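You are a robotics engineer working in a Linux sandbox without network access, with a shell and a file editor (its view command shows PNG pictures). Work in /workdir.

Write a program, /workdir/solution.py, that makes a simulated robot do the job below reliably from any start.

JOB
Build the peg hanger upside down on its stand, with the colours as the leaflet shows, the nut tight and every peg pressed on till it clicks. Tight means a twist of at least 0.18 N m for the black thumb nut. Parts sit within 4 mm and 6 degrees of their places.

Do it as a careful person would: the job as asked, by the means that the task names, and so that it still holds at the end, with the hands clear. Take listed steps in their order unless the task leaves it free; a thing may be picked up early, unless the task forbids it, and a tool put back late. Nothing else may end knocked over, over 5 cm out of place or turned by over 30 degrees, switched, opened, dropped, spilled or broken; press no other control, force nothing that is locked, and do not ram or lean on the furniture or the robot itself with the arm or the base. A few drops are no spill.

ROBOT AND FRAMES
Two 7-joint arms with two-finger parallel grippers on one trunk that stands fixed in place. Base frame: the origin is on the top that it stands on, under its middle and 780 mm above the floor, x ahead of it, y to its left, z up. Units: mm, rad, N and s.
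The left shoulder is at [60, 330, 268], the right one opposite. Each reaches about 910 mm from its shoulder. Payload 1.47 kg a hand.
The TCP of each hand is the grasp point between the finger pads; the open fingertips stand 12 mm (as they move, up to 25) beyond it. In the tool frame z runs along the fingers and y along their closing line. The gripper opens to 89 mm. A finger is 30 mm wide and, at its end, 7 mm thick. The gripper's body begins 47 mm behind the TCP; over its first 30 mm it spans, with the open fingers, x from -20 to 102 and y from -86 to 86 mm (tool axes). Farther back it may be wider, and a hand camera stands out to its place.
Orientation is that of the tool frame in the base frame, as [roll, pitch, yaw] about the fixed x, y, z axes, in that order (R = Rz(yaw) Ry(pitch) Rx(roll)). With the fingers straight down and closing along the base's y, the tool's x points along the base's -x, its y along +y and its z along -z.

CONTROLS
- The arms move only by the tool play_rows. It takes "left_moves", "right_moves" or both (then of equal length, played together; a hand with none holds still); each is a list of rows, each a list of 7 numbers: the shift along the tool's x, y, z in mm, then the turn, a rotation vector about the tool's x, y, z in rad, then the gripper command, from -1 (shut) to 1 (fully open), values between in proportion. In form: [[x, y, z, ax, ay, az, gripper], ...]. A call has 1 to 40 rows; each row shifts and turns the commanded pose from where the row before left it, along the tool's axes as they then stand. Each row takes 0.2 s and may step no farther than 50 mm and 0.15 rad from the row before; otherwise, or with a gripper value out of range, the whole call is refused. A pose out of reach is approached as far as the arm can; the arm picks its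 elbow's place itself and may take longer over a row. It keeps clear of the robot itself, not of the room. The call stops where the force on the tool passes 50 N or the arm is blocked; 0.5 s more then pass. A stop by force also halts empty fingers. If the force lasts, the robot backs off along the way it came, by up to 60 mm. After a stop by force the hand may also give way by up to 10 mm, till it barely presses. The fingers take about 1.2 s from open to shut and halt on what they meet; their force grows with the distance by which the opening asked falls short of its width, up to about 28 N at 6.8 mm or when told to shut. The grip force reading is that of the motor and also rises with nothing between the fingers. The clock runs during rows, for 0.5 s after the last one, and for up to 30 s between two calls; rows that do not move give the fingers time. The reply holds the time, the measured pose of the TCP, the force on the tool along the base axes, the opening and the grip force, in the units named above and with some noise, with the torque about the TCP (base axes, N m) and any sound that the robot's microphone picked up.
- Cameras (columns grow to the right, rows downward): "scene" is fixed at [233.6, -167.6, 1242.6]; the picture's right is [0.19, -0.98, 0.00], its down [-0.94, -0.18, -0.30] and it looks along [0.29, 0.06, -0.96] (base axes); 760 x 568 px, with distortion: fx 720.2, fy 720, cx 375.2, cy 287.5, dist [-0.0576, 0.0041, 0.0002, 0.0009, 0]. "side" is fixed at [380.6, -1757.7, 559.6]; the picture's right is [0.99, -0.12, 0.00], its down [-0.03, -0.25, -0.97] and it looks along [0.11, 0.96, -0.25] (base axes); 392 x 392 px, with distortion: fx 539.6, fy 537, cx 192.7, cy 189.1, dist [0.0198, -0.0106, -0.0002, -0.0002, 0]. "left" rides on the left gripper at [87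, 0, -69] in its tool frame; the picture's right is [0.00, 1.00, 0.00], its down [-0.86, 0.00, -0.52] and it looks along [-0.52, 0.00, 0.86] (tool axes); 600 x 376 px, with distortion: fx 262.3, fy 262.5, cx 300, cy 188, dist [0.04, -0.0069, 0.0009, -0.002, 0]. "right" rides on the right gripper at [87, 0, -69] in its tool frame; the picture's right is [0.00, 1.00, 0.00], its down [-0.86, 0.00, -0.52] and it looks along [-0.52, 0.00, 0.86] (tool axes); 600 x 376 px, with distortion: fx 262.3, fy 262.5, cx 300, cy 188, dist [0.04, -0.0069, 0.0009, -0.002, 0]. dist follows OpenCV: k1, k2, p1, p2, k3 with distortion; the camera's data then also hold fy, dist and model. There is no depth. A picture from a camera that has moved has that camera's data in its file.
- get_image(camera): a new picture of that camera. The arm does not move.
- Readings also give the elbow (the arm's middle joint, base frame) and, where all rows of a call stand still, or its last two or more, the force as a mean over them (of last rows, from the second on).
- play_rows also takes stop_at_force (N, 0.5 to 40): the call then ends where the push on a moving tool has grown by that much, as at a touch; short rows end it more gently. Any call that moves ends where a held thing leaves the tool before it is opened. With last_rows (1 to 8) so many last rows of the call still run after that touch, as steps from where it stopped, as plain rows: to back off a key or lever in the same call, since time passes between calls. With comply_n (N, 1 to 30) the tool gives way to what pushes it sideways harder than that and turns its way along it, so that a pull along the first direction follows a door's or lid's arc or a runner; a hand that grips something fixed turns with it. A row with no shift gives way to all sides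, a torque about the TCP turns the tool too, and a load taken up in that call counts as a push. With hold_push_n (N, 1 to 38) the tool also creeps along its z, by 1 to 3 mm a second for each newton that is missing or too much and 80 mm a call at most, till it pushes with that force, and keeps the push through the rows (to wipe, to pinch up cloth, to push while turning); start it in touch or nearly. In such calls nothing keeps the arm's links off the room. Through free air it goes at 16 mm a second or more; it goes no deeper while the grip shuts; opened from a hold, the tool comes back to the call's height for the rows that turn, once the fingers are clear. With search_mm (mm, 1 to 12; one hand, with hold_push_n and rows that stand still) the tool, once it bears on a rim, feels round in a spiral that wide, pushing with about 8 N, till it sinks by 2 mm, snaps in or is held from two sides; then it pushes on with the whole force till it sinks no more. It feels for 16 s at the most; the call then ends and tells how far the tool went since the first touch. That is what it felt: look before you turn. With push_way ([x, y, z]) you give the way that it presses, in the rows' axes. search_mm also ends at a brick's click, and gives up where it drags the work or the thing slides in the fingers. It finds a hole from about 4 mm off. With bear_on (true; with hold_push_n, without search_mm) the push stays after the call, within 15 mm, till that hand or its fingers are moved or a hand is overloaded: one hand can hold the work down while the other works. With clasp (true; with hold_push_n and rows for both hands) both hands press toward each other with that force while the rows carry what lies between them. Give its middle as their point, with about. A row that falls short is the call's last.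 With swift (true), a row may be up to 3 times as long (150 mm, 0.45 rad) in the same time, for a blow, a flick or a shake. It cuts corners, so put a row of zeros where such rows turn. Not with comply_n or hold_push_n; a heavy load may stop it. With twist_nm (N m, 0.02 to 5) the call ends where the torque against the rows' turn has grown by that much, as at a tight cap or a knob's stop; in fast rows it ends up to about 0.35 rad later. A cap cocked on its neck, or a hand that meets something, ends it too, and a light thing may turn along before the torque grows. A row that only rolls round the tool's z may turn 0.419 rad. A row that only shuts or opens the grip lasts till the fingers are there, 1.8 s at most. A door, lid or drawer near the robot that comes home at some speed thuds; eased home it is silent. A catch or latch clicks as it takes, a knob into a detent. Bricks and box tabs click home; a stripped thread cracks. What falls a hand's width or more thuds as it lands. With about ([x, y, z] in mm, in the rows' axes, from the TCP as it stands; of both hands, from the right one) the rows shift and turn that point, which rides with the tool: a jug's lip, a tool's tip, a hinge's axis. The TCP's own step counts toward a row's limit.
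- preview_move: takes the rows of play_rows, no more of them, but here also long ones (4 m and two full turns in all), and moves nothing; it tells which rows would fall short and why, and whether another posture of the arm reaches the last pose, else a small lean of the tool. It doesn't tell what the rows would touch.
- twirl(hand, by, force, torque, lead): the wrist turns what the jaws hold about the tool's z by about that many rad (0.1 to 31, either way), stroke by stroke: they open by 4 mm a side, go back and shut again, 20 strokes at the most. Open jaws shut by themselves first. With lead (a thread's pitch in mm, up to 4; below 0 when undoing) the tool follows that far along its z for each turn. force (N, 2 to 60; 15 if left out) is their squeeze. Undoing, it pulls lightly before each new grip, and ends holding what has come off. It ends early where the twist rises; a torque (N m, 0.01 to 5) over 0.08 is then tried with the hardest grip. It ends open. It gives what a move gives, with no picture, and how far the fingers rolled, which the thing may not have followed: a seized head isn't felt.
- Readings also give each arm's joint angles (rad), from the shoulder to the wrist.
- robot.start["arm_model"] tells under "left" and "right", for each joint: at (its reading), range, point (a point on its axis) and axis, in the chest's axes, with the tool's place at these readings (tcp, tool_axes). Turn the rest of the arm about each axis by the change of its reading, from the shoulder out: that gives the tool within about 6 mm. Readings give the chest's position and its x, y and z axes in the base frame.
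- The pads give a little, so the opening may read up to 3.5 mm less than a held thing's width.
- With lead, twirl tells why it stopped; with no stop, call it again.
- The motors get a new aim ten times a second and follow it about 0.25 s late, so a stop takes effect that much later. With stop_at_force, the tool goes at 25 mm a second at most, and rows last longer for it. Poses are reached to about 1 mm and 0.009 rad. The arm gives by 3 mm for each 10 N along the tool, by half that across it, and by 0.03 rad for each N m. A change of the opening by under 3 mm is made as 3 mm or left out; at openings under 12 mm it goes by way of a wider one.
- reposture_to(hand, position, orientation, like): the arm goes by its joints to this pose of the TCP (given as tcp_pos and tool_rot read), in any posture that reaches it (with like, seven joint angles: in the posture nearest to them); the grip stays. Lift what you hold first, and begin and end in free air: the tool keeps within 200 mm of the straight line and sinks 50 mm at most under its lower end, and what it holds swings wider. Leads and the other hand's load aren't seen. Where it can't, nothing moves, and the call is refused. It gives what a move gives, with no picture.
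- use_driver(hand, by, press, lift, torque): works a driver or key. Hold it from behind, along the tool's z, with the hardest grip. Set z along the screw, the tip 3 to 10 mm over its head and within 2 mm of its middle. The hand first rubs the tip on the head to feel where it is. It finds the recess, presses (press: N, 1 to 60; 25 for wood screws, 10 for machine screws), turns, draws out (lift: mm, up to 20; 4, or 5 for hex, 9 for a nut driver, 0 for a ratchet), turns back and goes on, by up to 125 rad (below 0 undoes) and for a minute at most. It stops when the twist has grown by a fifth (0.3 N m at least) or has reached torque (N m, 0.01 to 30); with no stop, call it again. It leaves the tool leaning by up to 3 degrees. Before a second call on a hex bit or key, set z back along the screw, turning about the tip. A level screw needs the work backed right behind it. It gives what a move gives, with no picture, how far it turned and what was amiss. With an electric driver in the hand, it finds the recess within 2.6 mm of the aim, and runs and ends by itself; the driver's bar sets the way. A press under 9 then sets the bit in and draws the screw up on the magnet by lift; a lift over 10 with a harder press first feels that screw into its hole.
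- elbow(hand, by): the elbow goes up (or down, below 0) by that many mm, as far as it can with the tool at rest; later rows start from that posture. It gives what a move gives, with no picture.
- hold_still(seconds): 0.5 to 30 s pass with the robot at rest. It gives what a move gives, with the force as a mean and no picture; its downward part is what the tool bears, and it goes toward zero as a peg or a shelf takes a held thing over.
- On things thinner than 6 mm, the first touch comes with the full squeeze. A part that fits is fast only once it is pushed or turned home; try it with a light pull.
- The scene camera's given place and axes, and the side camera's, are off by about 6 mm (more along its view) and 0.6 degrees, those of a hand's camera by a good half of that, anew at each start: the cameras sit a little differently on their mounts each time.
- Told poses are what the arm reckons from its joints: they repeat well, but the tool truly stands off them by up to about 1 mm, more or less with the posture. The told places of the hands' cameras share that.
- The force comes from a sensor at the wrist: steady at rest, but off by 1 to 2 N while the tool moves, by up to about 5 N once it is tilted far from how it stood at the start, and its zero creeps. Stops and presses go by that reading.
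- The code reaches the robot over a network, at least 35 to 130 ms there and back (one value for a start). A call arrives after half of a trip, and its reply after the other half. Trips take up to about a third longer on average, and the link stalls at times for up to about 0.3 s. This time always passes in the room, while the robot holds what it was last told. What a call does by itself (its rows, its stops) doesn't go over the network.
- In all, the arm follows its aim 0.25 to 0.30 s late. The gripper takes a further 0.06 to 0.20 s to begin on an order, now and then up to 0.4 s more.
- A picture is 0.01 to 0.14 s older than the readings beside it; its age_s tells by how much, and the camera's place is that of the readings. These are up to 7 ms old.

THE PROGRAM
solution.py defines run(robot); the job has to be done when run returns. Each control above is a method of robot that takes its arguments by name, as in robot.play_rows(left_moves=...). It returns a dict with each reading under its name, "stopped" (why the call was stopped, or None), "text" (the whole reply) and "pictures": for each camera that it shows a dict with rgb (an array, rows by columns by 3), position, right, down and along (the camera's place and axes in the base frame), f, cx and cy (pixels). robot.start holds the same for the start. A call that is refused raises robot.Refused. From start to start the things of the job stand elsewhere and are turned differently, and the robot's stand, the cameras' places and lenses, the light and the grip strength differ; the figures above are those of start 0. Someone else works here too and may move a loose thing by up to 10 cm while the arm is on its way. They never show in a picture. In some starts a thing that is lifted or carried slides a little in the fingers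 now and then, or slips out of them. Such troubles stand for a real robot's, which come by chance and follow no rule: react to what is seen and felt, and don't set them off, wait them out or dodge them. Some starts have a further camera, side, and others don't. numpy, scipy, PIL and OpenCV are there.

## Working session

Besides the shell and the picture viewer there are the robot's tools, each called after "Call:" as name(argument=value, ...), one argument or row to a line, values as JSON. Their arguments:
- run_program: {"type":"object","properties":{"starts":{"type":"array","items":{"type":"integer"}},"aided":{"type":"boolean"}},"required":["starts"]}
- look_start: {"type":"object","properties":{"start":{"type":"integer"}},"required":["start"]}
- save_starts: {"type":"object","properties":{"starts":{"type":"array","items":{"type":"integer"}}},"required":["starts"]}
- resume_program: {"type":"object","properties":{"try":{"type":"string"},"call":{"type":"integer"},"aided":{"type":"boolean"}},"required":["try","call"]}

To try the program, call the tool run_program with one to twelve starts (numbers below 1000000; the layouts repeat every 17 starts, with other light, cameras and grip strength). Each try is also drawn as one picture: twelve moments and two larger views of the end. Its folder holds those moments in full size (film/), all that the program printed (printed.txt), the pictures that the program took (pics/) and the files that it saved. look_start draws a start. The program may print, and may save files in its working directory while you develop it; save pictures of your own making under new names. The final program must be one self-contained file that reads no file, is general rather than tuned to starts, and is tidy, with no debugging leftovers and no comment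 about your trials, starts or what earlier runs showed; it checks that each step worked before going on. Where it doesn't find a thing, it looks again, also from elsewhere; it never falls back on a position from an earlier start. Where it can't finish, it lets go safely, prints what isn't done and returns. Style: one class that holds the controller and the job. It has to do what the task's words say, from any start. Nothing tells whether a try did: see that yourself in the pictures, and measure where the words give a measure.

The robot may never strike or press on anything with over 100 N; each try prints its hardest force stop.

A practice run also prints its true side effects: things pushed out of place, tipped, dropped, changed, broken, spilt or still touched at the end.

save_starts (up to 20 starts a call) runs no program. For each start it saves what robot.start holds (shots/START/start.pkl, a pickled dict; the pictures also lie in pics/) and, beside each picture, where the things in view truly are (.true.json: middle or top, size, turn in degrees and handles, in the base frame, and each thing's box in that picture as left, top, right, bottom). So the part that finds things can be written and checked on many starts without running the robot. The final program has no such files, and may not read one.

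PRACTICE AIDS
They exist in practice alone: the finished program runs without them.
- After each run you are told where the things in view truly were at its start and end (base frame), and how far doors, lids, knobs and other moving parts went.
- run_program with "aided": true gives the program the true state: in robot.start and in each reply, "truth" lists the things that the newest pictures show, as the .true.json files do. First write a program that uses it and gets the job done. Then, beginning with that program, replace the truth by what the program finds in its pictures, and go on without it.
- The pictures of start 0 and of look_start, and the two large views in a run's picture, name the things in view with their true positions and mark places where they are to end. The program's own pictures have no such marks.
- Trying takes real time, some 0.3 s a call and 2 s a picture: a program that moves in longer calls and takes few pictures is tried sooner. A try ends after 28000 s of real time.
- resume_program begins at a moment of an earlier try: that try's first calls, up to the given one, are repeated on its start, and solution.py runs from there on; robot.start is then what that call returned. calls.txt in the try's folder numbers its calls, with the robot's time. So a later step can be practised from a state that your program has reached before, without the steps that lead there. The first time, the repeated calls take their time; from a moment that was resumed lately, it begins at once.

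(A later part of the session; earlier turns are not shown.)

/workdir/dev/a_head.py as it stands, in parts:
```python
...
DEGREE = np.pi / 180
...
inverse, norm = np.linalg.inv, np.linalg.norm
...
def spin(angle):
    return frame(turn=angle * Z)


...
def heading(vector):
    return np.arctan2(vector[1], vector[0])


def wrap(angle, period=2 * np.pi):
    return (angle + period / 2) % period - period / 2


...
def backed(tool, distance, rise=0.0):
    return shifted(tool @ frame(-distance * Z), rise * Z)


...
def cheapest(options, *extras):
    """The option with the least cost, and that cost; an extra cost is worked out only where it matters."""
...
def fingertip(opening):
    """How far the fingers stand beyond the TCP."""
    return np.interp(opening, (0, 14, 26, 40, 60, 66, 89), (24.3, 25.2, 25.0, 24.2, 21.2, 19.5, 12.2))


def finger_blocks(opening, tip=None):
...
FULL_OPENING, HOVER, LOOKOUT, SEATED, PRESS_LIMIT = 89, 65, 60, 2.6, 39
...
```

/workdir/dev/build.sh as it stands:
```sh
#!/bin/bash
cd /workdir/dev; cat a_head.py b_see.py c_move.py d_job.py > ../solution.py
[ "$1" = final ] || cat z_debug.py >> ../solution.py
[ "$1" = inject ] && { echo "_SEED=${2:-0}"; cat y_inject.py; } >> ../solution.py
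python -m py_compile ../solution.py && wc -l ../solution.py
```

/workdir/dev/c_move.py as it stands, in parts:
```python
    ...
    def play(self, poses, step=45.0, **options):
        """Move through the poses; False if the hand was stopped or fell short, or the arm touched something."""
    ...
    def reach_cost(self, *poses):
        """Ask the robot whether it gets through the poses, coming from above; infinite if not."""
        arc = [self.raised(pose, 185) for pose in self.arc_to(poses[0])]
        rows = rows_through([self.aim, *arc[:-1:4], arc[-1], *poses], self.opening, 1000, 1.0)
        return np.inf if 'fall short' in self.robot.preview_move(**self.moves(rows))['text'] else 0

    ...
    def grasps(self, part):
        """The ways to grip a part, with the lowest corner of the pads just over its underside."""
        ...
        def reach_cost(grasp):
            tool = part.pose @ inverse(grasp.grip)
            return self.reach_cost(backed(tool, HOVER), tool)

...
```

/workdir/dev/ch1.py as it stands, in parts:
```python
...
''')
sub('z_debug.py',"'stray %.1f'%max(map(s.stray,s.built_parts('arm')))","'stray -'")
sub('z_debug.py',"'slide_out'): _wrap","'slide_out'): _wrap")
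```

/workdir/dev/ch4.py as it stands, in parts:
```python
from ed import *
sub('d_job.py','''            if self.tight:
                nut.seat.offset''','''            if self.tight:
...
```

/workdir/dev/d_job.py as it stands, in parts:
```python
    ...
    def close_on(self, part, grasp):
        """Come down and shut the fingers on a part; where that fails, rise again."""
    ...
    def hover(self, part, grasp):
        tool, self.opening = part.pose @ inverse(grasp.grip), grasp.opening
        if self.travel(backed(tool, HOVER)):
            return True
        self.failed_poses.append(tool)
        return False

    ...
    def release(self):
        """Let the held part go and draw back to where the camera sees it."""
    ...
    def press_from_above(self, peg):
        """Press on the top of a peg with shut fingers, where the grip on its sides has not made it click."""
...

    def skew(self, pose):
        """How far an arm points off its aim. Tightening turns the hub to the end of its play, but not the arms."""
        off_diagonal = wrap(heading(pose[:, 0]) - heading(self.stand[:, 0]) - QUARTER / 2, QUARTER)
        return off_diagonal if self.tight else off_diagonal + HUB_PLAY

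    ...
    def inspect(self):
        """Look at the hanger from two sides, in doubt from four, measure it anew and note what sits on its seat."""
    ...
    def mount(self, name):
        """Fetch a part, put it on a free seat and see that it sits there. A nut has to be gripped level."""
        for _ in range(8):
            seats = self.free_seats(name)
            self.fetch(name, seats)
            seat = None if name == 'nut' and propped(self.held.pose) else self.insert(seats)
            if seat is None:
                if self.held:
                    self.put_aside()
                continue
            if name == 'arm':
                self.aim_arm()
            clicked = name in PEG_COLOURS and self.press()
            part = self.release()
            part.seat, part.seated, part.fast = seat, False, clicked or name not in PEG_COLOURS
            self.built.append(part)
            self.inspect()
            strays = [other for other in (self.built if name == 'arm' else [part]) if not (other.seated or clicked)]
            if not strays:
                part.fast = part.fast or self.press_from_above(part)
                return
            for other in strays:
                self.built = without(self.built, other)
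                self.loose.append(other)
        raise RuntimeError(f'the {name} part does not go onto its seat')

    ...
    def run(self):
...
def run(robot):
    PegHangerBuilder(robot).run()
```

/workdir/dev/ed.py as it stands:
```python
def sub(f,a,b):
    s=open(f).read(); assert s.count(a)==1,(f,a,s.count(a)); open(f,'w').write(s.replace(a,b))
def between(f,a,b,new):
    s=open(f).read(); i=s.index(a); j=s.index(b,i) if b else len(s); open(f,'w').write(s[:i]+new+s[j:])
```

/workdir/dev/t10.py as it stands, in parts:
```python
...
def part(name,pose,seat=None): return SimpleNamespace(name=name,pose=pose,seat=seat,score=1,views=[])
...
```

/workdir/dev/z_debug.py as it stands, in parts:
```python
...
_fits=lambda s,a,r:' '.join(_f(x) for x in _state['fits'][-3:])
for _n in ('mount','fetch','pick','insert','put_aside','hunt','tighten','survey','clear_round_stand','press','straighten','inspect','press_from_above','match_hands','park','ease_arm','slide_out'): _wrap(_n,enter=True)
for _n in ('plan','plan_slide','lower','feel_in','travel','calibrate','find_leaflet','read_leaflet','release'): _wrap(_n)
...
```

Call:
run_program(
  starts=[1012,1013,1014,1015,1016,1017,1018,1019,1020,1021,1022,1023],
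)

```text
start 1012: the program ran to its end; ended at 1371 s after 637 calls; force stops 0; side effects: none; picture: runs/042_start1012/film.png
truly, at the start (base frame, mm): grey hanger arm middle [410.0, -307.0, 19.0], turned 88.0 degrees; grey hanger arm middle [403.0, -131.0, 19.0], turned -63.0 degrees; grey hanger arm middle [247.0, -303.0, 19.0], turned -62.0 degrees; grey hanger arm middle [546.0, -200.0, 19.0], turned -156.0 degrees; green clamp disc middle [327.0, -204.0, 13.0], turned -30.0 degrees; black thumb nut middle [265.0, -245.0, 16.0], turned -135.0 degrees; yellow swivel peg middle [689.0, 32.0, 39.0], turned 45.0 degrees; yellow swivel peg middle [732.0, 74.0, 39.0], turned 44.0 degrees; yellow swivel peg middle [774.0, 117.0, 39.0], turned 45.0 degrees; yellow swivel peg middle [640.0, 82.0, 39.0], turned 45.0 degrees; blue swivel peg middle [682.0, 124.0, 39.0], turned 45.0 degrees; blue swivel peg middle [725.0, 166.0, 39.0], turned 44.0 degrees; blue swivel peg middle [590.0, 132.0, 39.0], turned 45.0 degrees; blue swivel peg middle [633.0, 174.0, 39.0], turned 45.0 degrees; red swivel peg middle [676.0, 216.0, 39.0], turned 45.0 degrees; leaflet middle [334.0, 101.0, 138.0], turned 48.0 degrees
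truly, at the end (base frame, mm): grey hanger arm middle [410.0, -37.0, 99.0], turned -180.0 degrees; grey hanger arm middle [490.0, -118.0, 99.0], turned -90.0 degrees; grey hanger arm middle [571.0, -38.0, 99.0], turned -1.0 degrees; grey hanger arm middle [491.0, 43.0, 99.0], turned 89.0 degrees; green clamp disc middle [490.0, -37.0, 105.0], turned 29.0 degrees; black thumb nut middle [490.0, -37.0, 115.0], turned 2.0 degrees; yellow swivel peg middle [415.0, -37.0, 131.0], turned 0.0 degrees; yellow swivel peg middle [490.0, -113.0, 131.0], turned -90.0 degrees; yellow swivel peg middle [566.0, -38.0, 131.0], turned 0.0 degrees; yellow swivel peg middle [491.0, 38.0, 131.0], turned 89.0 degrees; blue swivel peg middle [624.0, -38.0, 131.0], turned 179.0 degrees; blue swivel peg middle [490.0, -171.0, 131.0], turned -91.0 degrees; blue swivel peg middle [357.0, -38.0, 131.0], turned -1.0 degrees; blue swivel peg middle [492.0, 96.0, 131.0], turned 89.0 degrees; red swivel peg middle [490.0, -37.0, 154.0], turned 44.0 degrees; spray head middle [418.0, 593.0, 111.0], turned -73.0 degrees
The blue part slipped out of the fingers.
The peg hanger is built.
calls 597 pics 114 time 1371.2 cpu 43

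start 1013: the program ran to its end; ended at 1430 s after 624 calls; force stops 0; side effects: none; picture: runs/042_start1013/film.png
truly, at the start (base frame, mm): grey hanger arm middle [256.0, -149.0, 19.0], turned 45.0 degrees; grey hanger arm middle [351.0, -120.0, 19.0], turned 30.0 degrees; grey hanger arm middle [325.0, -390.0, 19.0], turned -96.0 degrees; grey hanger arm middle [404.0, -240.0, 19.0], turned -18.0 degrees; green clamp disc middle [550.0, -118.0, 13.0], turned 122.0 degrees; black thumb nut middle [274.0, -223.0, 16.0], turned 170.0 degrees; yellow swivel peg middle [689.0, 32.0, 39.0], turned 45.0 degrees; yellow swivel peg middle [732.0, 74.0, 39.0], turned 44.0 degrees; yellow swivel peg middle [774.0, 117.0, 39.0], turned 45.0 degrees; yellow swivel peg middle [640.0, 82.0, 39.0], turned 45.0 degrees; blue swivel peg middle [682.0, 124.0, 39.0], turned 45.0 degrees; blue swivel peg middle [725.0, 166.0, 39.0], turned 44.0 degrees; blue swivel peg middle [590.0, 132.0, 39.0], turned 45.0 degrees; blue swivel peg middle [633.0, 174.0, 39.0], turned 45.0 degrees; red swivel peg middle [676.0, 216.0, 39.0], turned 45.0 degrees; spray nozzle middle [404.0, 641.0, 199.0], turned to 90.0 degrees (shut 0.0, open 90.0)
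truly, at the end (base frame, mm): grey hanger arm middle [569.0, -38.0, 99.0], turned 0.0 degrees; grey hanger arm middle [488.0, -118.0, 99.0], turned -90.0 degrees; grey hanger arm middle [489.0, 42.0, 99.0], turned 90.0 degrees; grey hanger arm middle [410.0, -38.0, 99.0], turned 180.0 degrees; green clamp disc middle [489.0, -37.0, 105.0], turned -67.0 degrees; black thumb nut middle [489.0, -38.0, 115.0], turned -87.0 degrees; yellow swivel peg middle [415.0, -38.0, 131.0], turned -1.0 degrees; yellow swivel peg middle [489.0, -113.0, 131.0], turned -90.0 degrees; yellow swivel peg middle [564.0, -38.0, 131.0], turned -4.0 degrees; yellow swivel peg middle [489.0, 37.0, 131.0], turned 91.0 degrees; blue swivel peg middle [489.0, 95.0, 131.0], turned 92.0 degrees; blue swivel peg middle [622.0, -39.0, 131.0], turned 0.0 degrees; blue swivel peg middle [488.0, -171.0, 131.0], turned 89.0 degrees; blue swivel peg middle [357.0, -37.0, 131.0], turned 179.0 degrees; red swivel peg middle [489.0, -38.0, 154.0], turned 43.0 degrees; folded brown cloth middle [741.0, 638.0, 119.0], its own corners [[757.0, 464.0, 117.0], [760.0, 471.0, 119.0], [757.0, 474.0, 121.0], [750.0, 476.0, 122.0]], 27% lying open
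truly, parts that move: spray nozzle turns from 0 (shut) to 90 (open) degrees: 90 at the start, 90 to 90 on the way, 90 at the end
The peg hanger is built.
calls 589 pics 110 time 1430.0 cpu 41

start 1014: the program ran to its end; ended at 1247 s after 556 calls; force stops 0; side effects: none; picture: runs/042_start1014/film.png
truly, at the start (base frame, mm): grey hanger arm middle [256.0, -149.0, 19.0], turned 44.0 degrees; grey hanger arm middle [394.0, -117.0, 19.0], turned -66.0 degrees; grey hanger arm middle [277.0, -240.0, 19.0], turned 31.0 degrees; grey hanger arm middle [361.0, -255.0, 19.0], turned 45.0 degrees; green clamp disc middle [428.0, -349.0, 13.0], turned 97.0 degrees; black thumb nut middle [463.0, -214.0, 16.0], turned -116.0 degrees; yellow swivel peg middle [689.0, 32.0, 39.0], turned 45.0 degrees; yellow swivel peg middle [732.0, 74.0, 39.0], turned 44.0 degrees; yellow swivel peg middle [774.0, 117.0, 39.0], turned 45.0 degrees; yellow swivel peg middle [640.0, 82.0, 39.0], turned 45.0 degrees; blue swivel peg middle [682.0, 124.0, 39.0], turned 45.0 degrees; blue swivel peg middle [725.0, 166.0, 39.0], turned 44.0 degrees; blue swivel peg middle [590.0, 132.0, 39.0], turned 45.0 degrees; blue swivel peg middle [633.0, 174.0, 39.0], turned 45.0 degrees; red swivel peg middle [676.0, 216.0, 39.0], turned 45.0 degrees; leaflet middle [334.0, 101.0, 138.0], turned 48.0 degrees
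truly, at the end (base frame, mm): grey hanger arm middle [569.0, -38.0, 99.0], turned -1.0 degrees; grey hanger arm middle [489.0, 43.0, 99.0], turned 90.0 degrees; grey hanger arm middle [490.0, -117.0, 99.0], turned -90.0 degrees; grey hanger arm middle [409.0, -37.0, 99.0], turned 179.0 degrees; green clamp disc middle [490.0, -38.0, 105.0], turned 172.0 degrees; black thumb nut middle [490.0, -37.0, 115.0], turned 114.0 degrees; yellow swivel peg middle [414.0, -37.0, 131.0], turned -1.0 degrees; yellow swivel peg middle [490.0, -112.0, 131.0], turned -90.0 degrees; yellow swivel peg middle [564.0, -38.0, 131.0], turned 0.0 degrees; yellow swivel peg middle [489.0, 37.0, 131.0], turned 91.0 degrees; blue swivel peg middle [489.0, 95.0, 131.0], turned 90.0 degrees; blue swivel peg middle [622.0, -39.0, 131.0], turned 0.0 degrees; blue swivel peg middle [490.0, -170.0, 131.0], turned 90.0 degrees; blue swivel peg middle [356.0, -36.0, 131.0], turned 179.0 degrees; red swivel peg middle [490.0, -37.0, 154.0], turned 44.0 degrees; folded blue jersey middle [737.0, 603.0, 93.0], turned 44.0 degrees
The peg hanger is built.
calls 525 pics 102 time 1247.2 cpu 34

start 1015: the program ran to its end; ended at 1364 s after 636 calls; force stops 0; side effects: none; picture: runs/042_start1015/film.png
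truly, at the start (base frame, mm): grey hanger arm middle [445.0, -113.0, 19.0], turned 164.0 degrees; grey hanger arm middle [291.0, -184.0, 19.0], turned 45.0 degrees; grey hanger arm middle [326.0, -220.0, 19.0], turned 45.0 degrees; grey hanger arm middle [299.0, -325.0, 19.0], turned -152.0 degrees; green clamp disc middle [367.0, -374.0, 13.0], turned -12.0 degrees; black thumb nut middle [524.0, -198.0, 16.0], turned -67.0 degrees; yellow swivel peg middle [689.0, 32.0, 39.0], turned 45.0 degrees; yellow swivel peg middle [732.0, 74.0, 39.0], turned 44.0 degrees; yellow swivel peg middle [774.0, 117.0, 39.0], turned 45.0 degrees; yellow swivel peg middle [640.0, 82.0, 39.0], turned 45.0 degrees; blue swivel peg middle [682.0, 124.0, 39.0], turned 45.0 degrees; blue swivel peg middle [725.0, 166.0, 39.0], turned 44.0 degrees; blue swivel peg middle [590.0, 132.0, 39.0], turned 45.0 degrees; blue swivel peg middle [633.0, 174.0, 39.0], turned 45.0 degrees; red swivel peg middle [676.0, 216.0, 39.0], turned 45.0 degrees; spray nozzle middle [404.0, 641.0, 199.0], turned to 90.0 degrees (shut 0.0, open 90.0)
truly, at the end (base frame, mm): grey hanger arm middle [490.0, 42.0, 99.0], turned 91.0 degrees; grey hanger arm middle [571.0, -39.0, 99.0], turned 0.0 degrees; grey hanger arm middle [490.0, -118.0, 99.0], turned -90.0 degrees; grey hanger arm middle [411.0, -38.0, 99.0], turned 180.0 degrees; green clamp disc middle [490.0, -38.0, 105.0], turned 49.0 degrees; black thumb nut middle [491.0, -38.0, 115.0], turned 76.0 degrees; yellow swivel peg middle [416.0, -38.0, 131.0], turned -1.0 degrees; yellow swivel peg middle [490.0, -113.0, 131.0], turned -91.0 degrees; yellow swivel peg middle [566.0, -39.0, 131.0], turned 1.0 degrees; yellow swivel peg middle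 [490.0, 37.0, 131.0], turned 90.0 degrees; blue swivel peg middle [358.0, -37.0, 131.0], turned 178.0 degrees; blue swivel peg middle [624.0, -39.0, 131.0], turned 1.0 degrees; blue swivel peg middle [489.0, -171.0, 131.0], turned 88.0 degrees; blue swivel peg middle [489.0, 95.0, 131.0], turned 92.0 degrees; red swivel peg middle [491.0, -38.0, 154.0], turned 45.0 degrees; spray head middle [418.0, 593.0, 111.0], turned -73.0 degrees
truly, parts that move: spray nozzle turns from 0 (shut) to 90 (open) degrees: 90 at the start, 90 to 90 on the way, 90 at the end
The peg hanger is built.
calls 598 pics 111 time 1364.4 cpu 43

start 1016: the program ran to its end; ended at 1598 s after 694 calls; force stops 0; side effects: none; picture: runs/042_start1016/film.png
truly, at the start (base frame, mm): grey hanger arm middle [463.0, -214.0, 19.0], turned -57.0 degrees; grey hanger arm middle [378.0, -105.0, 19.0], turned -131.0 degrees; grey hanger arm middle [326.0, -220.0, 19.0], turned 45.0 degrees; grey hanger arm middle [324.0, -366.0, 19.0], turned -58.0 degrees; green clamp disc middle [556.0, -127.0, 13.0], turned 144.0 degrees; black thumb nut middle [562.0, -232.0, 12.0], turned -178.0 degrees; yellow swivel peg middle [689.0, 32.0, 39.0], turned 45.0 degrees; yellow swivel peg middle [732.0, 74.0, 39.0], turned 44.0 degrees; yellow swivel peg middle [774.0, 117.0, 39.0], turned 45.0 degrees; yellow swivel peg middle [640.0, 82.0, 39.0], turned 45.0 degrees; blue swivel peg middle [682.0, 124.0, 39.0], turned 45.0 degrees; blue swivel peg middle [725.0, 166.0, 39.0], turned 44.0 degrees; blue swivel peg middle [590.0, 132.0, 39.0], turned 45.0 degrees; blue swivel peg middle [633.0, 174.0, 39.0], turned 45.0 degrees; red swivel peg middle [676.0, 216.0, 39.0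], turned 45.0 degrees; leaflet middle [334.0, 99.0, 138.0], turned 46.0 degrees
truly, at the end (base frame, mm): grey hanger arm middle [410.0, -37.0, 99.0], turned 180.0 degrees; grey hanger arm middle [570.0, -37.0, 99.0], turned 1.0 degrees; grey hanger arm middle [490.0, -118.0, 99.0], turned -90.0 degrees; grey hanger arm middle [491.0, 42.0, 99.0], turned 89.0 degrees; green clamp disc middle [490.0, -38.0, 105.0], turned -48.0 degrees; black thumb nut middle [490.0, -37.0, 115.0], turned -42.0 degrees; yellow swivel peg middle [415.0, -37.0, 131.0], turned -3.0 degrees; yellow swivel peg middle [490.0, -113.0, 131.0], turned -90.0 degrees; yellow swivel peg middle [565.0, -37.0, 131.0], turned 2.0 degrees; yellow swivel peg middle [491.0, 37.0, 131.0], turned 89.0 degrees; blue swivel peg middle [492.0, 95.0, 131.0], turned 91.0 degrees; blue swivel peg middle [623.0, -37.0, 131.0], turned 2.0 degrees; blue swivel peg middle [490.0, -171.0, 131.0], turned 89.0 degrees; blue swivel peg middle [357.0, -37.0, 131.0], turned 179.0 degrees; red swivel peg middle [490.0, -37.0, 154.0], turned 45.0 degrees; folded brown cloth middle [741.0, 638.0, 119.0], its own corners [[757.0, 464.0, 117.0], [760.0, 471.0, 119.0], [757.0, 474.0, 121.0], [750.0, 476.0, 122.0]], 27% lying open
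The peg hanger is built.
calls 653 pics 119 time 1597.4 cpu 44

start 1017: the program ran to its end; ended at 1306 s after 578 calls; force stops 0; side effects: none; picture: runs/042_start1017/film.png
truly, at the start (base frame, mm): grey hanger arm middle [256.0, -149.0, 19.0], turned 45.0 degrees; grey hanger arm middle [381.0, -102.0, 19.0], turned -131.0 degrees; grey hanger arm middle [259.0, -322.0, 19.0], turned -66.0 degrees; grey hanger arm middle [419.0, -191.0, 19.0], turned -122.0 degrees; green clamp disc middle [287.0, -235.0, 13.0], turned -167.0 degrees; black thumb nut middle [490.0, -206.0, 16.0], turned 146.0 degrees; yellow swivel peg middle [689.0, 32.0, 39.0], turned 45.0 degrees; yellow swivel peg middle [732.0, 74.0, 39.0], turned 44.0 degrees; yellow swivel peg middle [774.0, 117.0, 39.0], turned 45.0 degrees; yellow swivel peg middle [640.0, 82.0, 39.0], turned 45.0 degrees; blue swivel peg middle [682.0, 124.0, 39.0], turned 45.0 degrees; blue swivel peg middle [725.0, 166.0, 39.0], turned 44.0 degrees; blue swivel peg middle [590.0, 132.0, 39.0], turned 45.0 degrees; blue swivel peg middle [633.0, 174.0, 39.0], turned 45.0 degrees; red swivel peg middle [676.0, 216.0, 39.0], turned 45.0 degrees; leaflet middle [334.0, 99.0, 138.0], turned 46.0 degrees
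truly, at the end (base frame, mm): grey hanger arm middle [571.0, -36.0, 99.0], turned 0.0 degrees; grey hanger arm middle [490.0, -117.0, 99.0], turned -91.0 degrees; grey hanger arm middle [410.0, -36.0, 99.0], turned 179.0 degrees; grey hanger arm middle [492.0, 43.0, 99.0], turned 89.0 degrees; green clamp disc middle [490.0, -36.0, 105.0], turned -1.0 degrees; black thumb nut middle [491.0, -37.0, 115.0], turned -178.0 degrees; yellow swivel peg middle [415.0, -36.0, 131.0], turned -1.0 degrees; yellow swivel peg middle [490.0, -112.0, 131.0], turned -91.0 degrees; yellow swivel peg middle [566.0, -36.0, 131.0], turned 0.0 degrees; yellow swivel peg middle [492.0, 38.0, 131.0], turned 91.0 degrees; blue swivel peg middle [489.0, -170.0, 131.0], turned -91.0 degrees; blue swivel peg middle [624.0, -37.0, 131.0], turned 0.0 degrees; blue swivel peg middle [357.0, -35.0, 131.0], turned 179.0 degrees; blue swivel peg middle [492.0, 96.0, 131.0], turned 91.0 degrees; red swivel peg middle [491.0, -37.0, 154.0], turned 44.0 degrees; spray head middle [418.0, 593.0, 111.0], turned -73.0 degrees
The peg hanger is built.
calls 546 pics 102 time 1305.9 cpu 38

start 1018: the program ran to its end; ended at 1423 s after 611 calls; force stops 0; side effects: none; picture: runs/042_start1018/film.png
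truly, at the start (base frame, mm): grey hanger arm middle [256.0, -149.0, 19.0], turned 45.0 degrees; grey hanger arm middle [280.0, -227.0, 19.0], turned -132.0 degrees; grey hanger arm middle [417.0, -101.0, 19.0], turned 160.0 degrees; grey hanger arm middle [320.0, -281.0, 19.0], turned -133.0 degrees; green clamp disc middle [592.0, -176.0, 13.0], turned 88.0 degrees; black thumb nut middle [497.0, -244.0, 16.0], turned 62.0 degrees; yellow swivel peg middle [689.0, 32.0, 39.0], turned 45.0 degrees; yellow swivel peg middle [732.0, 74.0, 39.0], turned 45.0 degrees; yellow swivel peg middle [774.0, 117.0, 39.0], turned 45.0 degrees; yellow swivel peg middle [640.0, 82.0, 39.0], turned 45.0 degrees; blue swivel peg middle [682.0, 124.0, 39.0], turned 45.0 degrees; blue swivel peg middle [725.0, 166.0, 39.0], turned 44.0 degrees; blue swivel peg middle [590.0, 132.0, 39.0], turned 45.0 degrees; blue swivel peg middle [633.0, 174.0, 39.0], turned 45.0 degrees; red swivel peg middle [676.0, 216.0, 39.0], turned 45.0 degrees; spray nozzle middle [404.0, 641.0, 199.0], turned to 90.0 degrees (shut 0.0, open 90.0)
truly, at the end (base frame, mm): grey hanger arm middle [569.0, -38.0, 99.0], turned 0.0 degrees; grey hanger arm middle [489.0, -117.0, 99.0], turned -91.0 degrees; grey hanger arm middle [491.0, 43.0, 99.0], turned 89.0 degrees; grey hanger arm middle [409.0, -37.0, 99.0], turned 180.0 degrees; green clamp disc middle [490.0, -37.0, 105.0], turned -88.0 degrees; black thumb nut middle [490.0, -37.0, 115.0], turned 105.0 degrees; yellow swivel peg middle [414.0, -37.0, 131.0], turned -2.0 degrees; yellow swivel peg middle [489.0, -112.0, 131.0], turned -89.0 degrees; yellow swivel peg middle [564.0, -37.0, 131.0], turned 1.0 degrees; yellow swivel peg middle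 [491.0, 37.0, 131.0], turned 90.0 degrees; blue swivel peg middle [356.0, -37.0, 131.0], turned 179.0 degrees; blue swivel peg middle [622.0, -37.0, 131.0], turned 1.0 degrees; blue swivel peg middle [489.0, -170.0, 131.0], turned 88.0 degrees; blue swivel peg middle [492.0, 95.0, 131.0], turned 90.0 degrees; red swivel peg middle [490.0, -37.0, 154.0], turned 44.0 degrees; spray head middle [418.0, 593.0, 111.0], turned -73.0 degrees
truly, parts that move: spray nozzle turns from 0 (shut) to 90 (open) degrees: 90 at the start, 90 to 90 on the way, 90 at the end
The peg hanger is built.
calls 576 pics 109 time 1422.3 cpu 39

start 1019: the program ran to its end; ended at 1328 s after 596 calls; force stops 0; side effects: none; picture: runs/042_start1019/film.png
truly, at the start (base frame, mm): grey hanger arm middle [431.0, -208.0, 19.0], turned -125.0 degrees; grey hanger arm middle [340.0, -147.0, 19.0], turned -127.0 degrees; grey hanger arm middle [326.0, -220.0, 19.0], turned 45.0 degrees; grey hanger arm middle [334.0, -360.0, 19.0], turned -47.0 degrees; green clamp disc middle [543.0, -133.0, 13.0], turned -172.0 degrees; black thumb nut middle [519.0, -217.0, 16.0], turned -31.0 degrees; yellow swivel peg middle [689.0, 32.0, 39.0], turned 45.0 degrees; yellow swivel peg middle [732.0, 74.0, 39.0], turned 44.0 degrees; yellow swivel peg middle [774.0, 117.0, 39.0], turned 45.0 degrees; yellow swivel peg middle [640.0, 82.0, 39.0], turned 45.0 degrees; blue swivel peg middle [682.0, 124.0, 39.0], turned 45.0 degrees; blue swivel peg middle [725.0, 166.0, 39.0], turned 44.0 degrees; blue swivel peg middle [591.0, 132.0, 39.0], turned 45.0 degrees; blue swivel peg middle [633.0, 174.0, 39.0], turned 45.0 degrees; red swivel peg middle [676.0, 216.0, 39.0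], turned 45.0 degrees; spray nozzle middle [404.0, 641.0, 199.0], turned to 90.0 degrees (shut 0.0, open 90.0)
truly, at the end (base frame, mm): grey hanger arm middle [492.0, 43.0, 99.0], turned 89.0 degrees; grey hanger arm middle [411.0, -37.0, 99.0], turned -179.0 degrees; grey hanger arm middle [571.0, -37.0, 99.0], turned 0.0 degrees; grey hanger arm middle [490.0, -117.0, 99.0], turned -90.0 degrees; green clamp disc middle [490.0, -37.0, 105.0], turned 145.0 degrees; black thumb nut middle [491.0, -37.0, 115.0], turned -176.0 degrees; yellow swivel peg middle [416.0, -37.0, 131.0], turned 0.0 degrees; yellow swivel peg middle [490.0, -112.0, 131.0], turned -91.0 degrees; yellow swivel peg middle [566.0, -37.0, 131.0], turned 0.0 degrees; yellow swivel peg middle [492.0, 38.0, 131.0], turned 90.0 degrees; blue swivel peg middle [493.0, 96.0, 131.0], turned 91.0 degrees; blue swivel peg middle [624.0, -38.0, 131.0], turned 0.0 degrees; blue swivel peg middle [358.0, -37.0, 131.0], turned 180.0 degrees; blue swivel peg middle [490.0, -170.0, 131.0], turned 89.0 degrees; red swivel peg middle [491.0, -37.0, 154.0], turned 40.0 degrees; spray head middle [418.0, 593.0, 111.0], turned -73.0 degrees
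truly, parts that move: spray nozzle turns from 0 (shut) to 90 (open) degrees: 90 at the start, 90 to 90 on the way, 90 at the end
The peg hanger is built.
calls 562 pics 106 time 1327.8 cpu 40

start 1020: the program ran to its end; ended at 1634 s after 729 calls; force stops 0; side effects: none; picture: runs/042_start1020/film.png
truly, at the start (base frame, mm): grey hanger arm middle [337.0, -100.0, 19.0], turned 40.0 degrees; grey hanger arm middle [316.0, -219.0, 19.0], turned 25.0 degrees; grey hanger arm middle [331.0, -277.0, 19.0], turned 45.0 degrees; grey hanger arm middle [519.0, -176.0, 19.0], turned 55.0 degrees; green clamp disc middle [450.0, -135.0, 13.0], turned -34.0 degrees; black thumb nut middle [319.0, -397.0, 13.0], turned -111.0 degrees; yellow swivel peg middle [689.0, 32.0, 39.0], turned 45.0 degrees; yellow swivel peg middle [732.0, 74.0, 39.0], turned 44.0 degrees; yellow swivel peg middle [774.0, 117.0, 39.0], turned 44.0 degrees; yellow swivel peg middle [640.0, 82.0, 39.0], turned 45.0 degrees; blue swivel peg middle [682.0, 124.0, 39.0], turned 45.0 degrees; blue swivel peg middle [725.0, 166.0, 39.0], turned 44.0 degrees; blue swivel peg middle [590.0, 132.0, 39.0], turned 45.0 degrees; blue swivel peg middle [633.0, 174.0, 39.0], turned 45.0 degrees; red swivel peg middle [676.0, 216.0, 39.0], turned 45.0 degrees; leaflet middle [333.0, 100.0, 138.0], turned 46.0 degrees
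truly, at the end (base frame, mm): grey hanger arm middle [570.0, -37.0, 99.0], turned 1.0 degrees; grey hanger arm middle [490.0, -117.0, 99.0], turned -90.0 degrees; grey hanger arm middle [410.0, -38.0, 99.0], turned -180.0 degrees; grey hanger arm middle [491.0, 42.0, 99.0], turned 89.0 degrees; green clamp disc middle [490.0, -38.0, 105.0], turned 104.0 degrees; black thumb nut middle [490.0, -37.0, 115.0], turned 94.0 degrees; yellow swivel peg middle [415.0, -38.0, 131.0], turned 0.0 degrees; yellow swivel peg middle [490.0, -112.0, 131.0], turned -92.0 degrees; yellow swivel peg middle [565.0, -37.0, 131.0], turned 0.0 degrees; yellow swivel peg middle [491.0, 37.0, 131.0], turned 89.0 degrees; blue swivel peg middle [490.0, -170.0, 131.0], turned -91.0 degrees; blue swivel peg middle [623.0, -37.0, 131.0], turned -1.0 degrees; blue swivel peg middle [492.0, 95.0, 131.0], turned 91.0 degrees; blue swivel peg middle [357.0, -38.0, 131.0], turned 179.0 degrees; red swivel peg middle [490.0, -37.0, 154.0], turned 45.0 degrees; spray head middle [418.0, 593.0, 111.0], turned -73.0 degrees
The peg hanger is built.
calls 681 pics 126 time 1634.0 cpu 62

start 1021: the program ran to its end; ended at 1333 s after 575 calls; force stops 0; side effects: none; picture: runs/042_start1021/film.png
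truly, at the start (base frame, mm): grey hanger arm middle [529.0, -149.0, 19.0], turned -80.0 degrees; grey hanger arm middle [267.0, -314.0, 19.0], turned -45.0 degrees; grey hanger arm middle [339.0, -127.0, 19.0], turned 52.0 degrees; grey hanger arm middle [361.0, -255.0, 19.0], turned 45.0 degrees; green clamp disc middle [372.0, -328.0, 13.0], turned 96.0 degrees; black thumb nut middle [472.0, -292.0, 16.0], turned 24.0 degrees; yellow swivel peg middle [689.0, 32.0, 39.0], turned 45.0 degrees; yellow swivel peg middle [732.0, 74.0, 39.0], turned 44.0 degrees; yellow swivel peg middle [774.0, 116.0, 39.0], turned 44.0 degrees; yellow swivel peg middle [640.0, 82.0, 39.0], turned 45.0 degrees; blue swivel peg middle [683.0, 124.0, 39.0], turned 45.0 degrees; blue swivel peg middle [725.0, 166.0, 39.0], turned 44.0 degrees; blue swivel peg middle [590.0, 132.0, 39.0], turned 45.0 degrees; blue swivel peg middle [633.0, 174.0, 39.0], turned 45.0 degrees; red swivel peg middle [676.0, 216.0, 39.0], turned 44.0 degrees; leaflet middle [334.0, 100.0, 138.0], turned 48.0 degrees
truly, at the end (base frame, mm): grey hanger arm middle [570.0, -38.0, 99.0], turned 0.0 degrees; grey hanger arm middle [490.0, 42.0, 99.0], turned 90.0 degrees; grey hanger arm middle [490.0, -117.0, 99.0], turned -90.0 degrees; grey hanger arm middle [410.0, -38.0, 99.0], turned -179.0 degrees; green clamp disc middle [490.0, -38.0, 105.0], turned -38.0 degrees; black thumb nut middle [490.0, -37.0, 115.0], turned 53.0 degrees; yellow swivel peg middle [415.0, -38.0, 131.0], turned 1.0 degrees; yellow swivel peg middle [490.0, -112.0, 131.0], turned -92.0 degrees; yellow swivel peg middle [565.0, -38.0, 131.0], turned 0.0 degrees; yellow swivel peg middle [490.0, 37.0, 131.0], turned 91.0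 degrees; blue swivel peg middle [357.0, -38.0, 131.0], turned -180.0 degrees; blue swivel peg middle [623.0, -38.0, 131.0], turned 0.0 degrees; blue swivel peg middle [489.0, -170.0, 131.0], turned 89.0 degrees; blue swivel peg middle [491.0, 95.0, 131.0], turned 90.0 degrees; red swivel peg middle [490.0, -37.0, 154.0], turned 40.0 degrees; spray head middle [418.0, 593.0, 111.0], turned -73.0 degrees
The peg hanger is built.
calls 543 pics 104 time 1332.6 cpu 42

start 1022: the program ran to its end; ended at 1346 s after 604 calls; force stops 0; side effects: none; picture: runs/042_start1022/film.png
truly, at the start (base frame, mm): grey hanger arm middle [256.0, -149.0, 19.0], turned 45.0 degrees; grey hanger arm middle [311.0, -148.0, 19.0], turned 45.0 degrees; grey hanger arm middle [351.0, -248.0, 19.0], turned -179.0 degrees; grey hanger arm middle [490.0, -224.0, 19.0], turned 147.0 degrees; green clamp disc middle [302.0, -343.0, 13.0], turned -135.0 degrees; black thumb nut middle [385.0, -393.0, 16.0], turned 149.0 degrees; yellow swivel peg middle [689.0, 32.0, 39.0], turned 45.0 degrees; yellow swivel peg middle [732.0, 74.0, 39.0], turned 45.0 degrees; yellow swivel peg middle [774.0, 116.0, 39.0], turned 45.0 degrees; yellow swivel peg middle [640.0, 82.0, 39.0], turned 45.0 degrees; blue swivel peg middle [682.0, 124.0, 39.0], turned 45.0 degrees; blue swivel peg middle [725.0, 166.0, 39.0], turned 44.0 degrees; blue swivel peg middle [590.0, 132.0, 39.0], turned 45.0 degrees; blue swivel peg middle [633.0, 174.0, 39.0], turned 45.0 degrees; red swivel peg middle [676.0, 216.0, 39.0], turned 45.0 degrees; leaflet middle [334.0, 100.0, 138.0], turned 48.0 degrees
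truly, at the end (base frame, mm): grey hanger arm middle [491.0, -117.0, 99.0], turned -90.0 degrees; grey hanger arm middle [570.0, -38.0, 99.0], turned -1.0 degrees; grey hanger arm middle [410.0, -37.0, 99.0], turned -180.0 degrees; grey hanger arm middle [490.0, 43.0, 99.0], turned 90.0 degrees; green clamp disc middle [490.0, -37.0, 105.0], turned 65.0 degrees; black thumb nut middle [491.0, -37.0, 115.0], turned -35.0 degrees; yellow swivel peg middle [415.0, -37.0, 131.0], turned 0.0 degrees; yellow swivel peg middle [491.0, -112.0, 131.0], turned -90.0 degrees; yellow swivel peg middle [565.0, -38.0, 131.0], turned 0.0 degrees; yellow swivel peg middle [490.0, 38.0, 131.0], turned 90.0 degrees; blue swivel peg middle [357.0, -37.0, 131.0], turned 180.0 degrees; blue swivel peg middle [623.0, -39.0, 131.0], turned 0.0 degrees; blue swivel peg middle [490.0, 96.0, 131.0], turned 90.0 degrees; blue swivel peg middle [491.0, -170.0, 131.0], turned 90.0 degrees; red swivel peg middle [491.0, -37.0, 154.0], turned 45.0 degrees; folded brown cloth middle [741.0, 638.0, 119.0], its own corners [[757.0, 464.0, 117.0], [760.0, 471.0, 119.0], [757.0, 474.0, 121.0], [750.0, 476.0, 122.0]], 27% lying open
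The yellow part slipped out of the fingers.
The peg hanger is built.
calls 565 pics 112 time 1346.0 cpu 43

start 1023: the program ran to its end; ended at 1456 s after 655 calls; force stops 0; side effects: none; picture: runs/042_start1023/film.png
truly, at the start (base frame, mm): grey hanger arm middle [256.0, -149.0, 19.0], turned 45.0 degrees; grey hanger arm middle [290.0, -196.0, 19.0], turned -149.0 degrees; grey hanger arm middle [414.0, -355.0, 19.0], turned -141.0 degrees; grey hanger arm middle [468.0, -114.0, 19.0], turned 149.0 degrees; green clamp disc middle [237.0, -328.0, 10.0], turned -96.0 degrees; black thumb nut middle [292.0, -272.0, 16.0], turned 140.0 degrees; yellow swivel peg middle [689.0, 32.0, 39.0], turned 45.0 degrees; yellow swivel peg middle [732.0, 74.0, 39.0], turned 45.0 degrees; yellow swivel peg middle [774.0, 117.0, 39.0], turned 45.0 degrees; yellow swivel peg middle [640.0, 82.0, 39.0], turned 45.0 degrees; blue swivel peg middle [682.0, 124.0, 39.0], turned 45.0 degrees; blue swivel peg middle [725.0, 166.0, 39.0], turned 43.0 degrees; blue swivel peg middle [590.0, 132.0, 39.0], turned 45.0 degrees; blue swivel peg middle [633.0, 174.0, 39.0], turned 45.0 degrees; red swivel peg middle [676.0, 216.0, 39.0], turned 45.0 degrees; leaflet middle [334.0, 101.0, 138.0], turned 47.0 degrees
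truly, at the end (base frame, mm): grey hanger arm middle [570.0, -37.0, 99.0], turned 0.0 degrees; grey hanger arm middle [490.0, -118.0, 99.0], turned -91.0 degrees; grey hanger arm middle [490.0, 42.0, 99.0], turned 90.0 degrees; grey hanger arm middle [411.0, -37.0, 99.0], turned 180.0 degrees; green clamp disc middle [491.0, -37.0, 105.0], turned -170.0 degrees; black thumb nut middle [491.0, -37.0, 115.0], turned -87.0 degrees; yellow swivel peg middle [416.0, -37.0, 131.0], turned -4.0 degrees; yellow swivel peg middle [490.0, -113.0, 131.0], turned -91.0 degrees; yellow swivel peg middle [565.0, -37.0, 131.0], turned -88.0 degrees; yellow swivel peg middle [490.0, 37.0, 131.0], turned 91.0 degrees; blue swivel peg middle [358.0, -37.0, 131.0], turned -180.0 degrees; blue swivel peg middle [623.0, -36.0, 131.0], turned 0.0 degrees; blue swivel peg middle [490.0, -171.0, 131.0], turned 89.0 degrees; blue swivel peg middle [490.0, 95.0, 131.0], turned 91.0 degrees; red swivel peg middle [491.0, -37.0, 154.0], turned 44.0 degrees; spray head middle [418.0, 593.0, 111.0], turned -73.0 degrees
The yellow part slipped out of the fingers.
The yellow part slipped out of the fingers.
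The peg hanger is built.
calls 612 pics 117 time 1455.5 cpu 50
```

```bash
cd /workdir/dev; python sm.py 042 | grep -A1 "1016\|1020\|1023\|1012\|1022" | cut -c1-1700; grep -l "leant\|thud\|crack" ../runs/042*/trace.txt; grep -h "heard" ../runs/042*/trace.txt | sed 's/.*heard/heard/' | cut -c1-60 | sort | uniq -c | sort -rn | head
```

```text
== 042_start1012 The blue part slipped out of the fingers. / The peg hanger is built. / calls 597 pics 114 time 1371.2 cpu 43
~ ~ ~ at stand [-0.72 -1.25  0.87] | arm@54: L-0 | arm@79: L-0 | arm@104: L-1 | arm@129: EASE L-1 | disc@156: L-0 | nut@180: L5 f6 | straight@206: [-0.3 0.5 0.4 -1.2] -[0.8 0.3] [-0.3 0.5 0.2 0.1] -[0.8 0.4] T true h[] | tighten@220: twistTrue | red@253: ~ L1 snap18 | yellow@283: L1 snap14 | yellow@311: L1 snap23 | yellow@342: L1 snap20 | yellow@372: L1 snap20 | blue@402: L1 snap24 | blue@432: thud0 STOP[#443  the held thing left the tool; the commanded ] TRAVELFAIL HUNT@443 L1 snap26 | blue@478: L0 snap26 | blue@511: NG g(c155,pt71) PICKFAIL NG g(c215,pt90) PUT_ASIDE@524 L0 ~ g(c82,p-44) L0 snap31 | straight@570: [-2.8 -1.6 -2.2 -2.3] -[-0.6 -0.3] [-0.2 0.9 0.2 0.2] -[-0.8 -0.1] [-0.6 0.5 -0.2 -0.2] -[0.3 0. ] T true h[] ~
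--
== 042_start1016 The peg hanger is built. / calls 653 pics 119 time 1597.4 cpu 44
~ ~ ~ at stand [0.84 0.03 0.4 ] | arm@53: L-1 | arm@81: L3 f2 | arm@107: g(c34,p-10) L5 f6 | arm@133: g(c33,p0) nohub L-1 | disc@158: L-1 | nut@182: PUT_ASIDE@192 L0 L-1 | straight@227: [-0.1 1.3 -0. 0.5] -[-1.1 -0.1] [ 0. 0.2 -0.3 0.6] -[-0.9 -0.2] T true h[] | tighten@240: twistTrue | red@273: ~ L1 snap22 | yellow@304: L1 snap29 | yellow@335: L4 f0 f0 L4 f0 f1 L2 snap22 | yellow@386: L2 snap24 | yellow@417: L1 snap23 | blue@448: L6 f6 snap27 | blue@478: L1 snap21 | blue@508: L1 snap26 | blue@541: L1 snap18 | straight@571: [-2. 3.6 -2. -0. ] -[ 0.3 -0.1] [-1.5 -0.1 -1.4 0.6] -[ 0.5 -0.4] [-0.6 0.2 -1.2 0.7] -[-0.4 0.1] [-0.4 0.4 0.6 1.1] -[-0.6 -0.2] [-1.3 -0.5 -0.2 0.1] -[-1. -0.4] [-1. -0.1 0.1 0.4] -[-0.6 0.4] [-0.8 0.1 0.3 0.7] -[-0.4 0.3] T true h[] ~
--
== 042_start1020 The peg hanger is built. / calls 681 pics 126 time 1634.0 cpu 62
~ ~ ~ at stand [-1.61  0.74  0.86] HUNT@54 PUT_ASIDE@69 L0 PUT_ASIDE@90 L-0 | arm@102: L4 f5 | arm@128: L7 f9 | arm@154: g(c34,p-10) L6 f7 | arm@180: g(c34,p-10) nohub L-1 | disc@206: L20 f22 | nut@233: PICKFAIL PICKFAIL g(c36,p-27) PICKFAIL EASE PUT_ASIDE@254 L-1 L5 f6 | straight@291: [ 1. -0.4 1.3 0.2] -[-0. -0.7] [ 1. -0.4 0.3 0.1] -[ 0. -0.6] [-0.3 -0.3 0.4 0.2] -[ 0. -0.6] T true h[] | tighten@317: twistTrue | red@347: ~ L1 snap27 | yellow@379: L1 snap24 | yellow@409: L1 snap27 | yellow@441: L4 f4 snap20 | yellow@470: L1 snap20 | blue@500: L1 snap30 | blue@531: L1 snap31 | blue@563: L1 snap26 | blue@596: L6 f6 snap20 | straight@625: [-0.8 1. 0. 1.8] -[ 0.2 -0.6] [-1.1 0.8 -0.3 0.4] -[-0.9 -1. ] [-0.5 1.4 0.4 1.1] -[-1.4 -0.9] [-1.1 0.3 -0.2 0.5] -[-0.6 -0. ] [-0.8 0.6 0.1 0.7] -[-0.5 -0.1] T true h[] ~
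--
== 042_start1022 The yellow part slipped out of the fingers. / The peg hanger is built. / calls 565 pics 112 time 1346.0 cpu 43
~ ~ ~ at stand [0.37 0.47 0.23] | arm@52: L-0 | arm@77: PICKFAIL HUNT@85 L-1 | arm@116: g(c31,p-0) EASE L-1 | arm@145: L3 f2 | disc@172: L-0 | nut@197: L5 f5 | straight@223: [ 0.1 0.1 1.1 -0. ] -[-0.8 0.2] [ 0.3 0.2 -0.3 0.3] -[-0.9 0.3] T true h[] | tighten@236: twistTrue | red@269: ~ L1 snap26 | yellow@301: L0 snap14 | yellow@329: thud0 STOP[#340  the held thing left the tool; the commanded ] TRAVELFAIL HUNT@340 L1 snap20 | yellow@374: L1 snap19 | yellow@404: L1 snap11 | blue@432: L1 snap14 | blue@460: L1 snap14 | blue@489: L1 snap26 | blue@522: L1 snap14 | straight@551: [-1.4 -1.7 -1.5 -2.5] -[-0.2 -0.7] [ 0.6 0.4 0.5 -0.5] -[ 0.1 -0. ] T true h[] ~
== 042_start1023 The yellow part slipped out of the fingers. / The yellow part slipped out of the fingers. / The peg hanger is built. / calls 612 pics 117 time 1455.5 cpu 50
~ ~ ~ at stand [-0.59  1.5   0.78] g(c90,p-0) PUT_ASIDE@64 L0 | arm@75: L5 f4 | arm@102: L-0 | arm@127: L-0 | arm@152: EASE nohub L-1 | disc@178: g(c29,p-41) L0 | nut@202: L5 f6 | straight@228: [-0.4 0.1 0.1 -0.3] -[-1. -0.5] T true h[] | tighten@228: twistTrue | red@261: ~ L1 snap22 | yellow@292: L1 snap23 | yellow@322: L3 f1 snap16 | yellow@351: L1 snap29 | yellow@383: STOP[#394  the held thing left the tool; the commanded ] TRAVELFAIL HUNT@394 NG g(c120,pt90) PUT_ASIDE@408 thud0 STOP[#410  the held thing left the tool; the commanded ] TRAVELFAIL HUNT@410 ~ EASE L-0 snap22 | blue@449: ~ L2 snap18 | blue@479: L6 f5 snap21 | blue@510: L1 snap19 | blue@541: L5 f5 snap20 | straight@570: [-2.2 -0.1 -0.7 -2.9] -[ 0.3 -1. ] [-2.3 -0.2 -0.8 0.2] -[ 0.9 -0.2] [-0.1 -0.3 -0.9 0.1] -[0.5 0.4] [ 0.3 0.2 -0.5 0.6] -[-0.1 0. ] T true h[]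 ~
../runs/042_start1012/trace.txt
../runs/042_start1022/trace.txt
../runs/042_start1023/trace.txt
    108 heard: snap
      1 heard: thud | stopped in row 8 (left hand): the held thing l
      1 heard: thud | stopped in row 6 (left hand): the held thing l
      1 heard: thud | stopped in row 3 (left hand): the held thing l
```

View /workdir/runs/042_start1023/film.png

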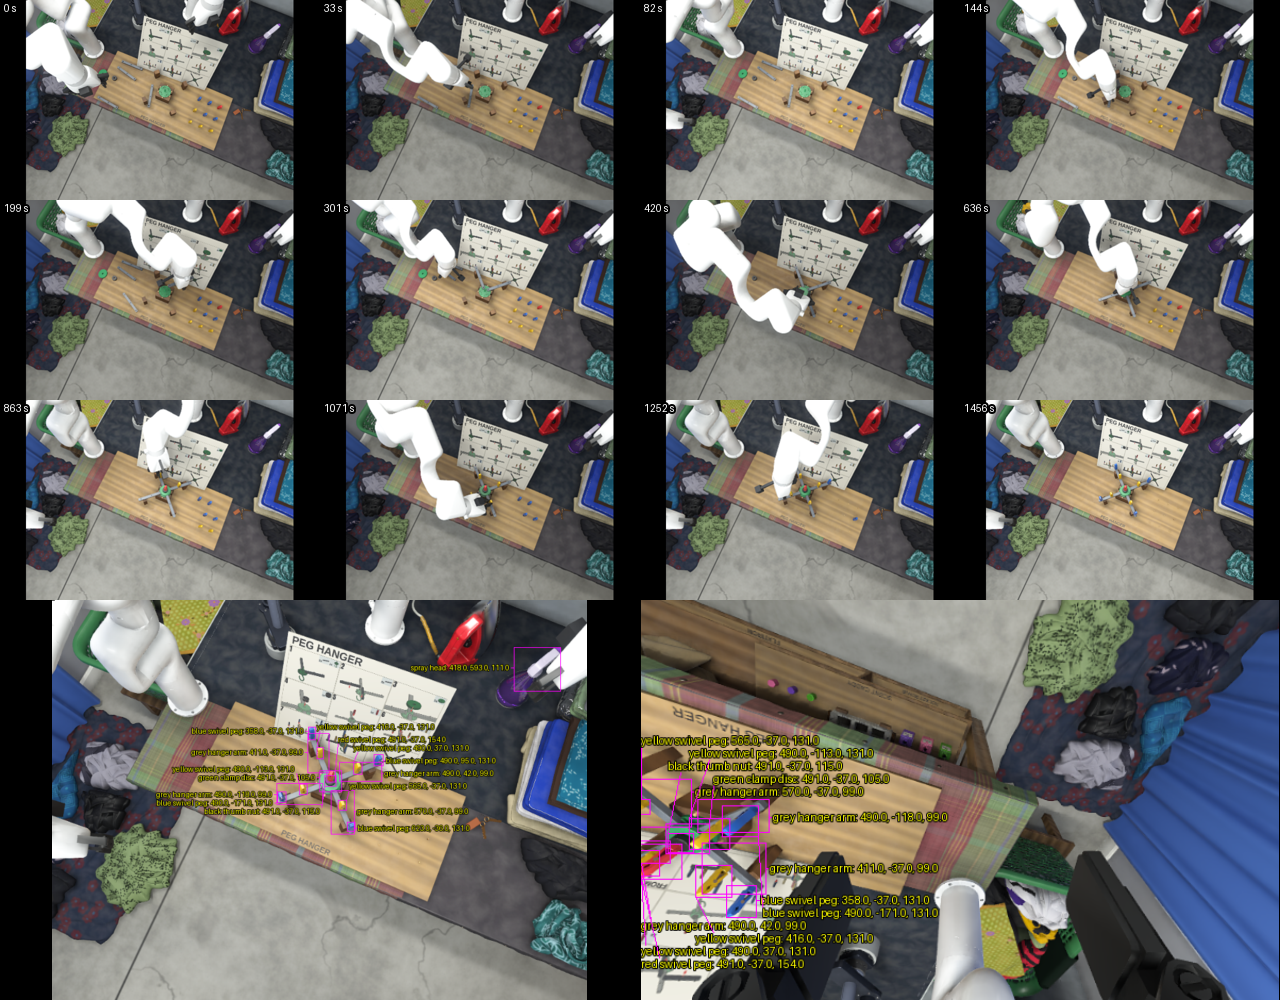

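```bash
cd /workdir/dev; for f in a_head b_see c_move d_job; do cp $f.py ${f}_v11.py; done; python - <<'E'
from ed import *
sub('d_job.py','''    def skew(self, pose):
''','''    def swivel(self, peg):
        """Turn a peg on its stud to face as the leaflet draws it, where its grip did not allow that before."""
        obstacles, twist = self.obstacles(but=peg), -wrap(heading(peg.seat.offset[:, 0]), np.pi)

        def way(grasp):
            return [peg.pose @ spin(angle) @ inverse(grasp.grip) for angle in np.linspace(0, twist, 13)]

        def strain(grasp):
            fingers = finger_blocks(grasp.opening, fingertip(grasp.width))
            return max(self.strain(tool, fingers, obstacles) for tool in way(grasp)[::3])

        grasp, _ = cheapest(list(self.grasps(peg)), strain,
                            lambda grasp: self.reach_cost(backed(way(grasp)[0], HOVER), *way(grasp)[::3]))
        if grasp and self.hover(peg, grasp) and self.close_on(peg, grasp):
            if self.play(way(peg), 2, stop_at_force=15, twist_nm=0.3):
                peg.seat.offset = peg.seat.offset @ spin(twist)
            self.release()
            self.inspect()

    def skew(self, pose):
''')
sub('d_job.py','''                part.fast = part.fast or self.press_from_above(part)
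                return
''','''                part.fast = part.fast or self.press_from_above(part)
                if seat.cost and part.fast:
                    self.swivel(part)
                return
''')
sub('z_debug.py',"'ease_arm','slide_out')","'ease_arm','slide_out','swivel')")
E
cat > p_swivel.py <<'E'
def probe(b):
    g=b.free_seats;turns=iter([90,45,90,135,90,90,45,90,90,90,90,90]*3)
    def free(name):
        t=next(turns);S=g(name)
        for s in S:
            a=round(heading(s.offset[:,0])/DEGREE)%180
            s.cost=1 if a==t else 200
        return S
    b.free_seats=free
    global _snap
    _snap=lambda s:None
    b.run()
E
python mk.py 038_start332 286 p_swivel.py
```

```text
1836 ../solution.py
snapshots [54, 81, 107, 132, 158, 182, 207, 221, 254, 286, 505, 535]
resume at call 301
```

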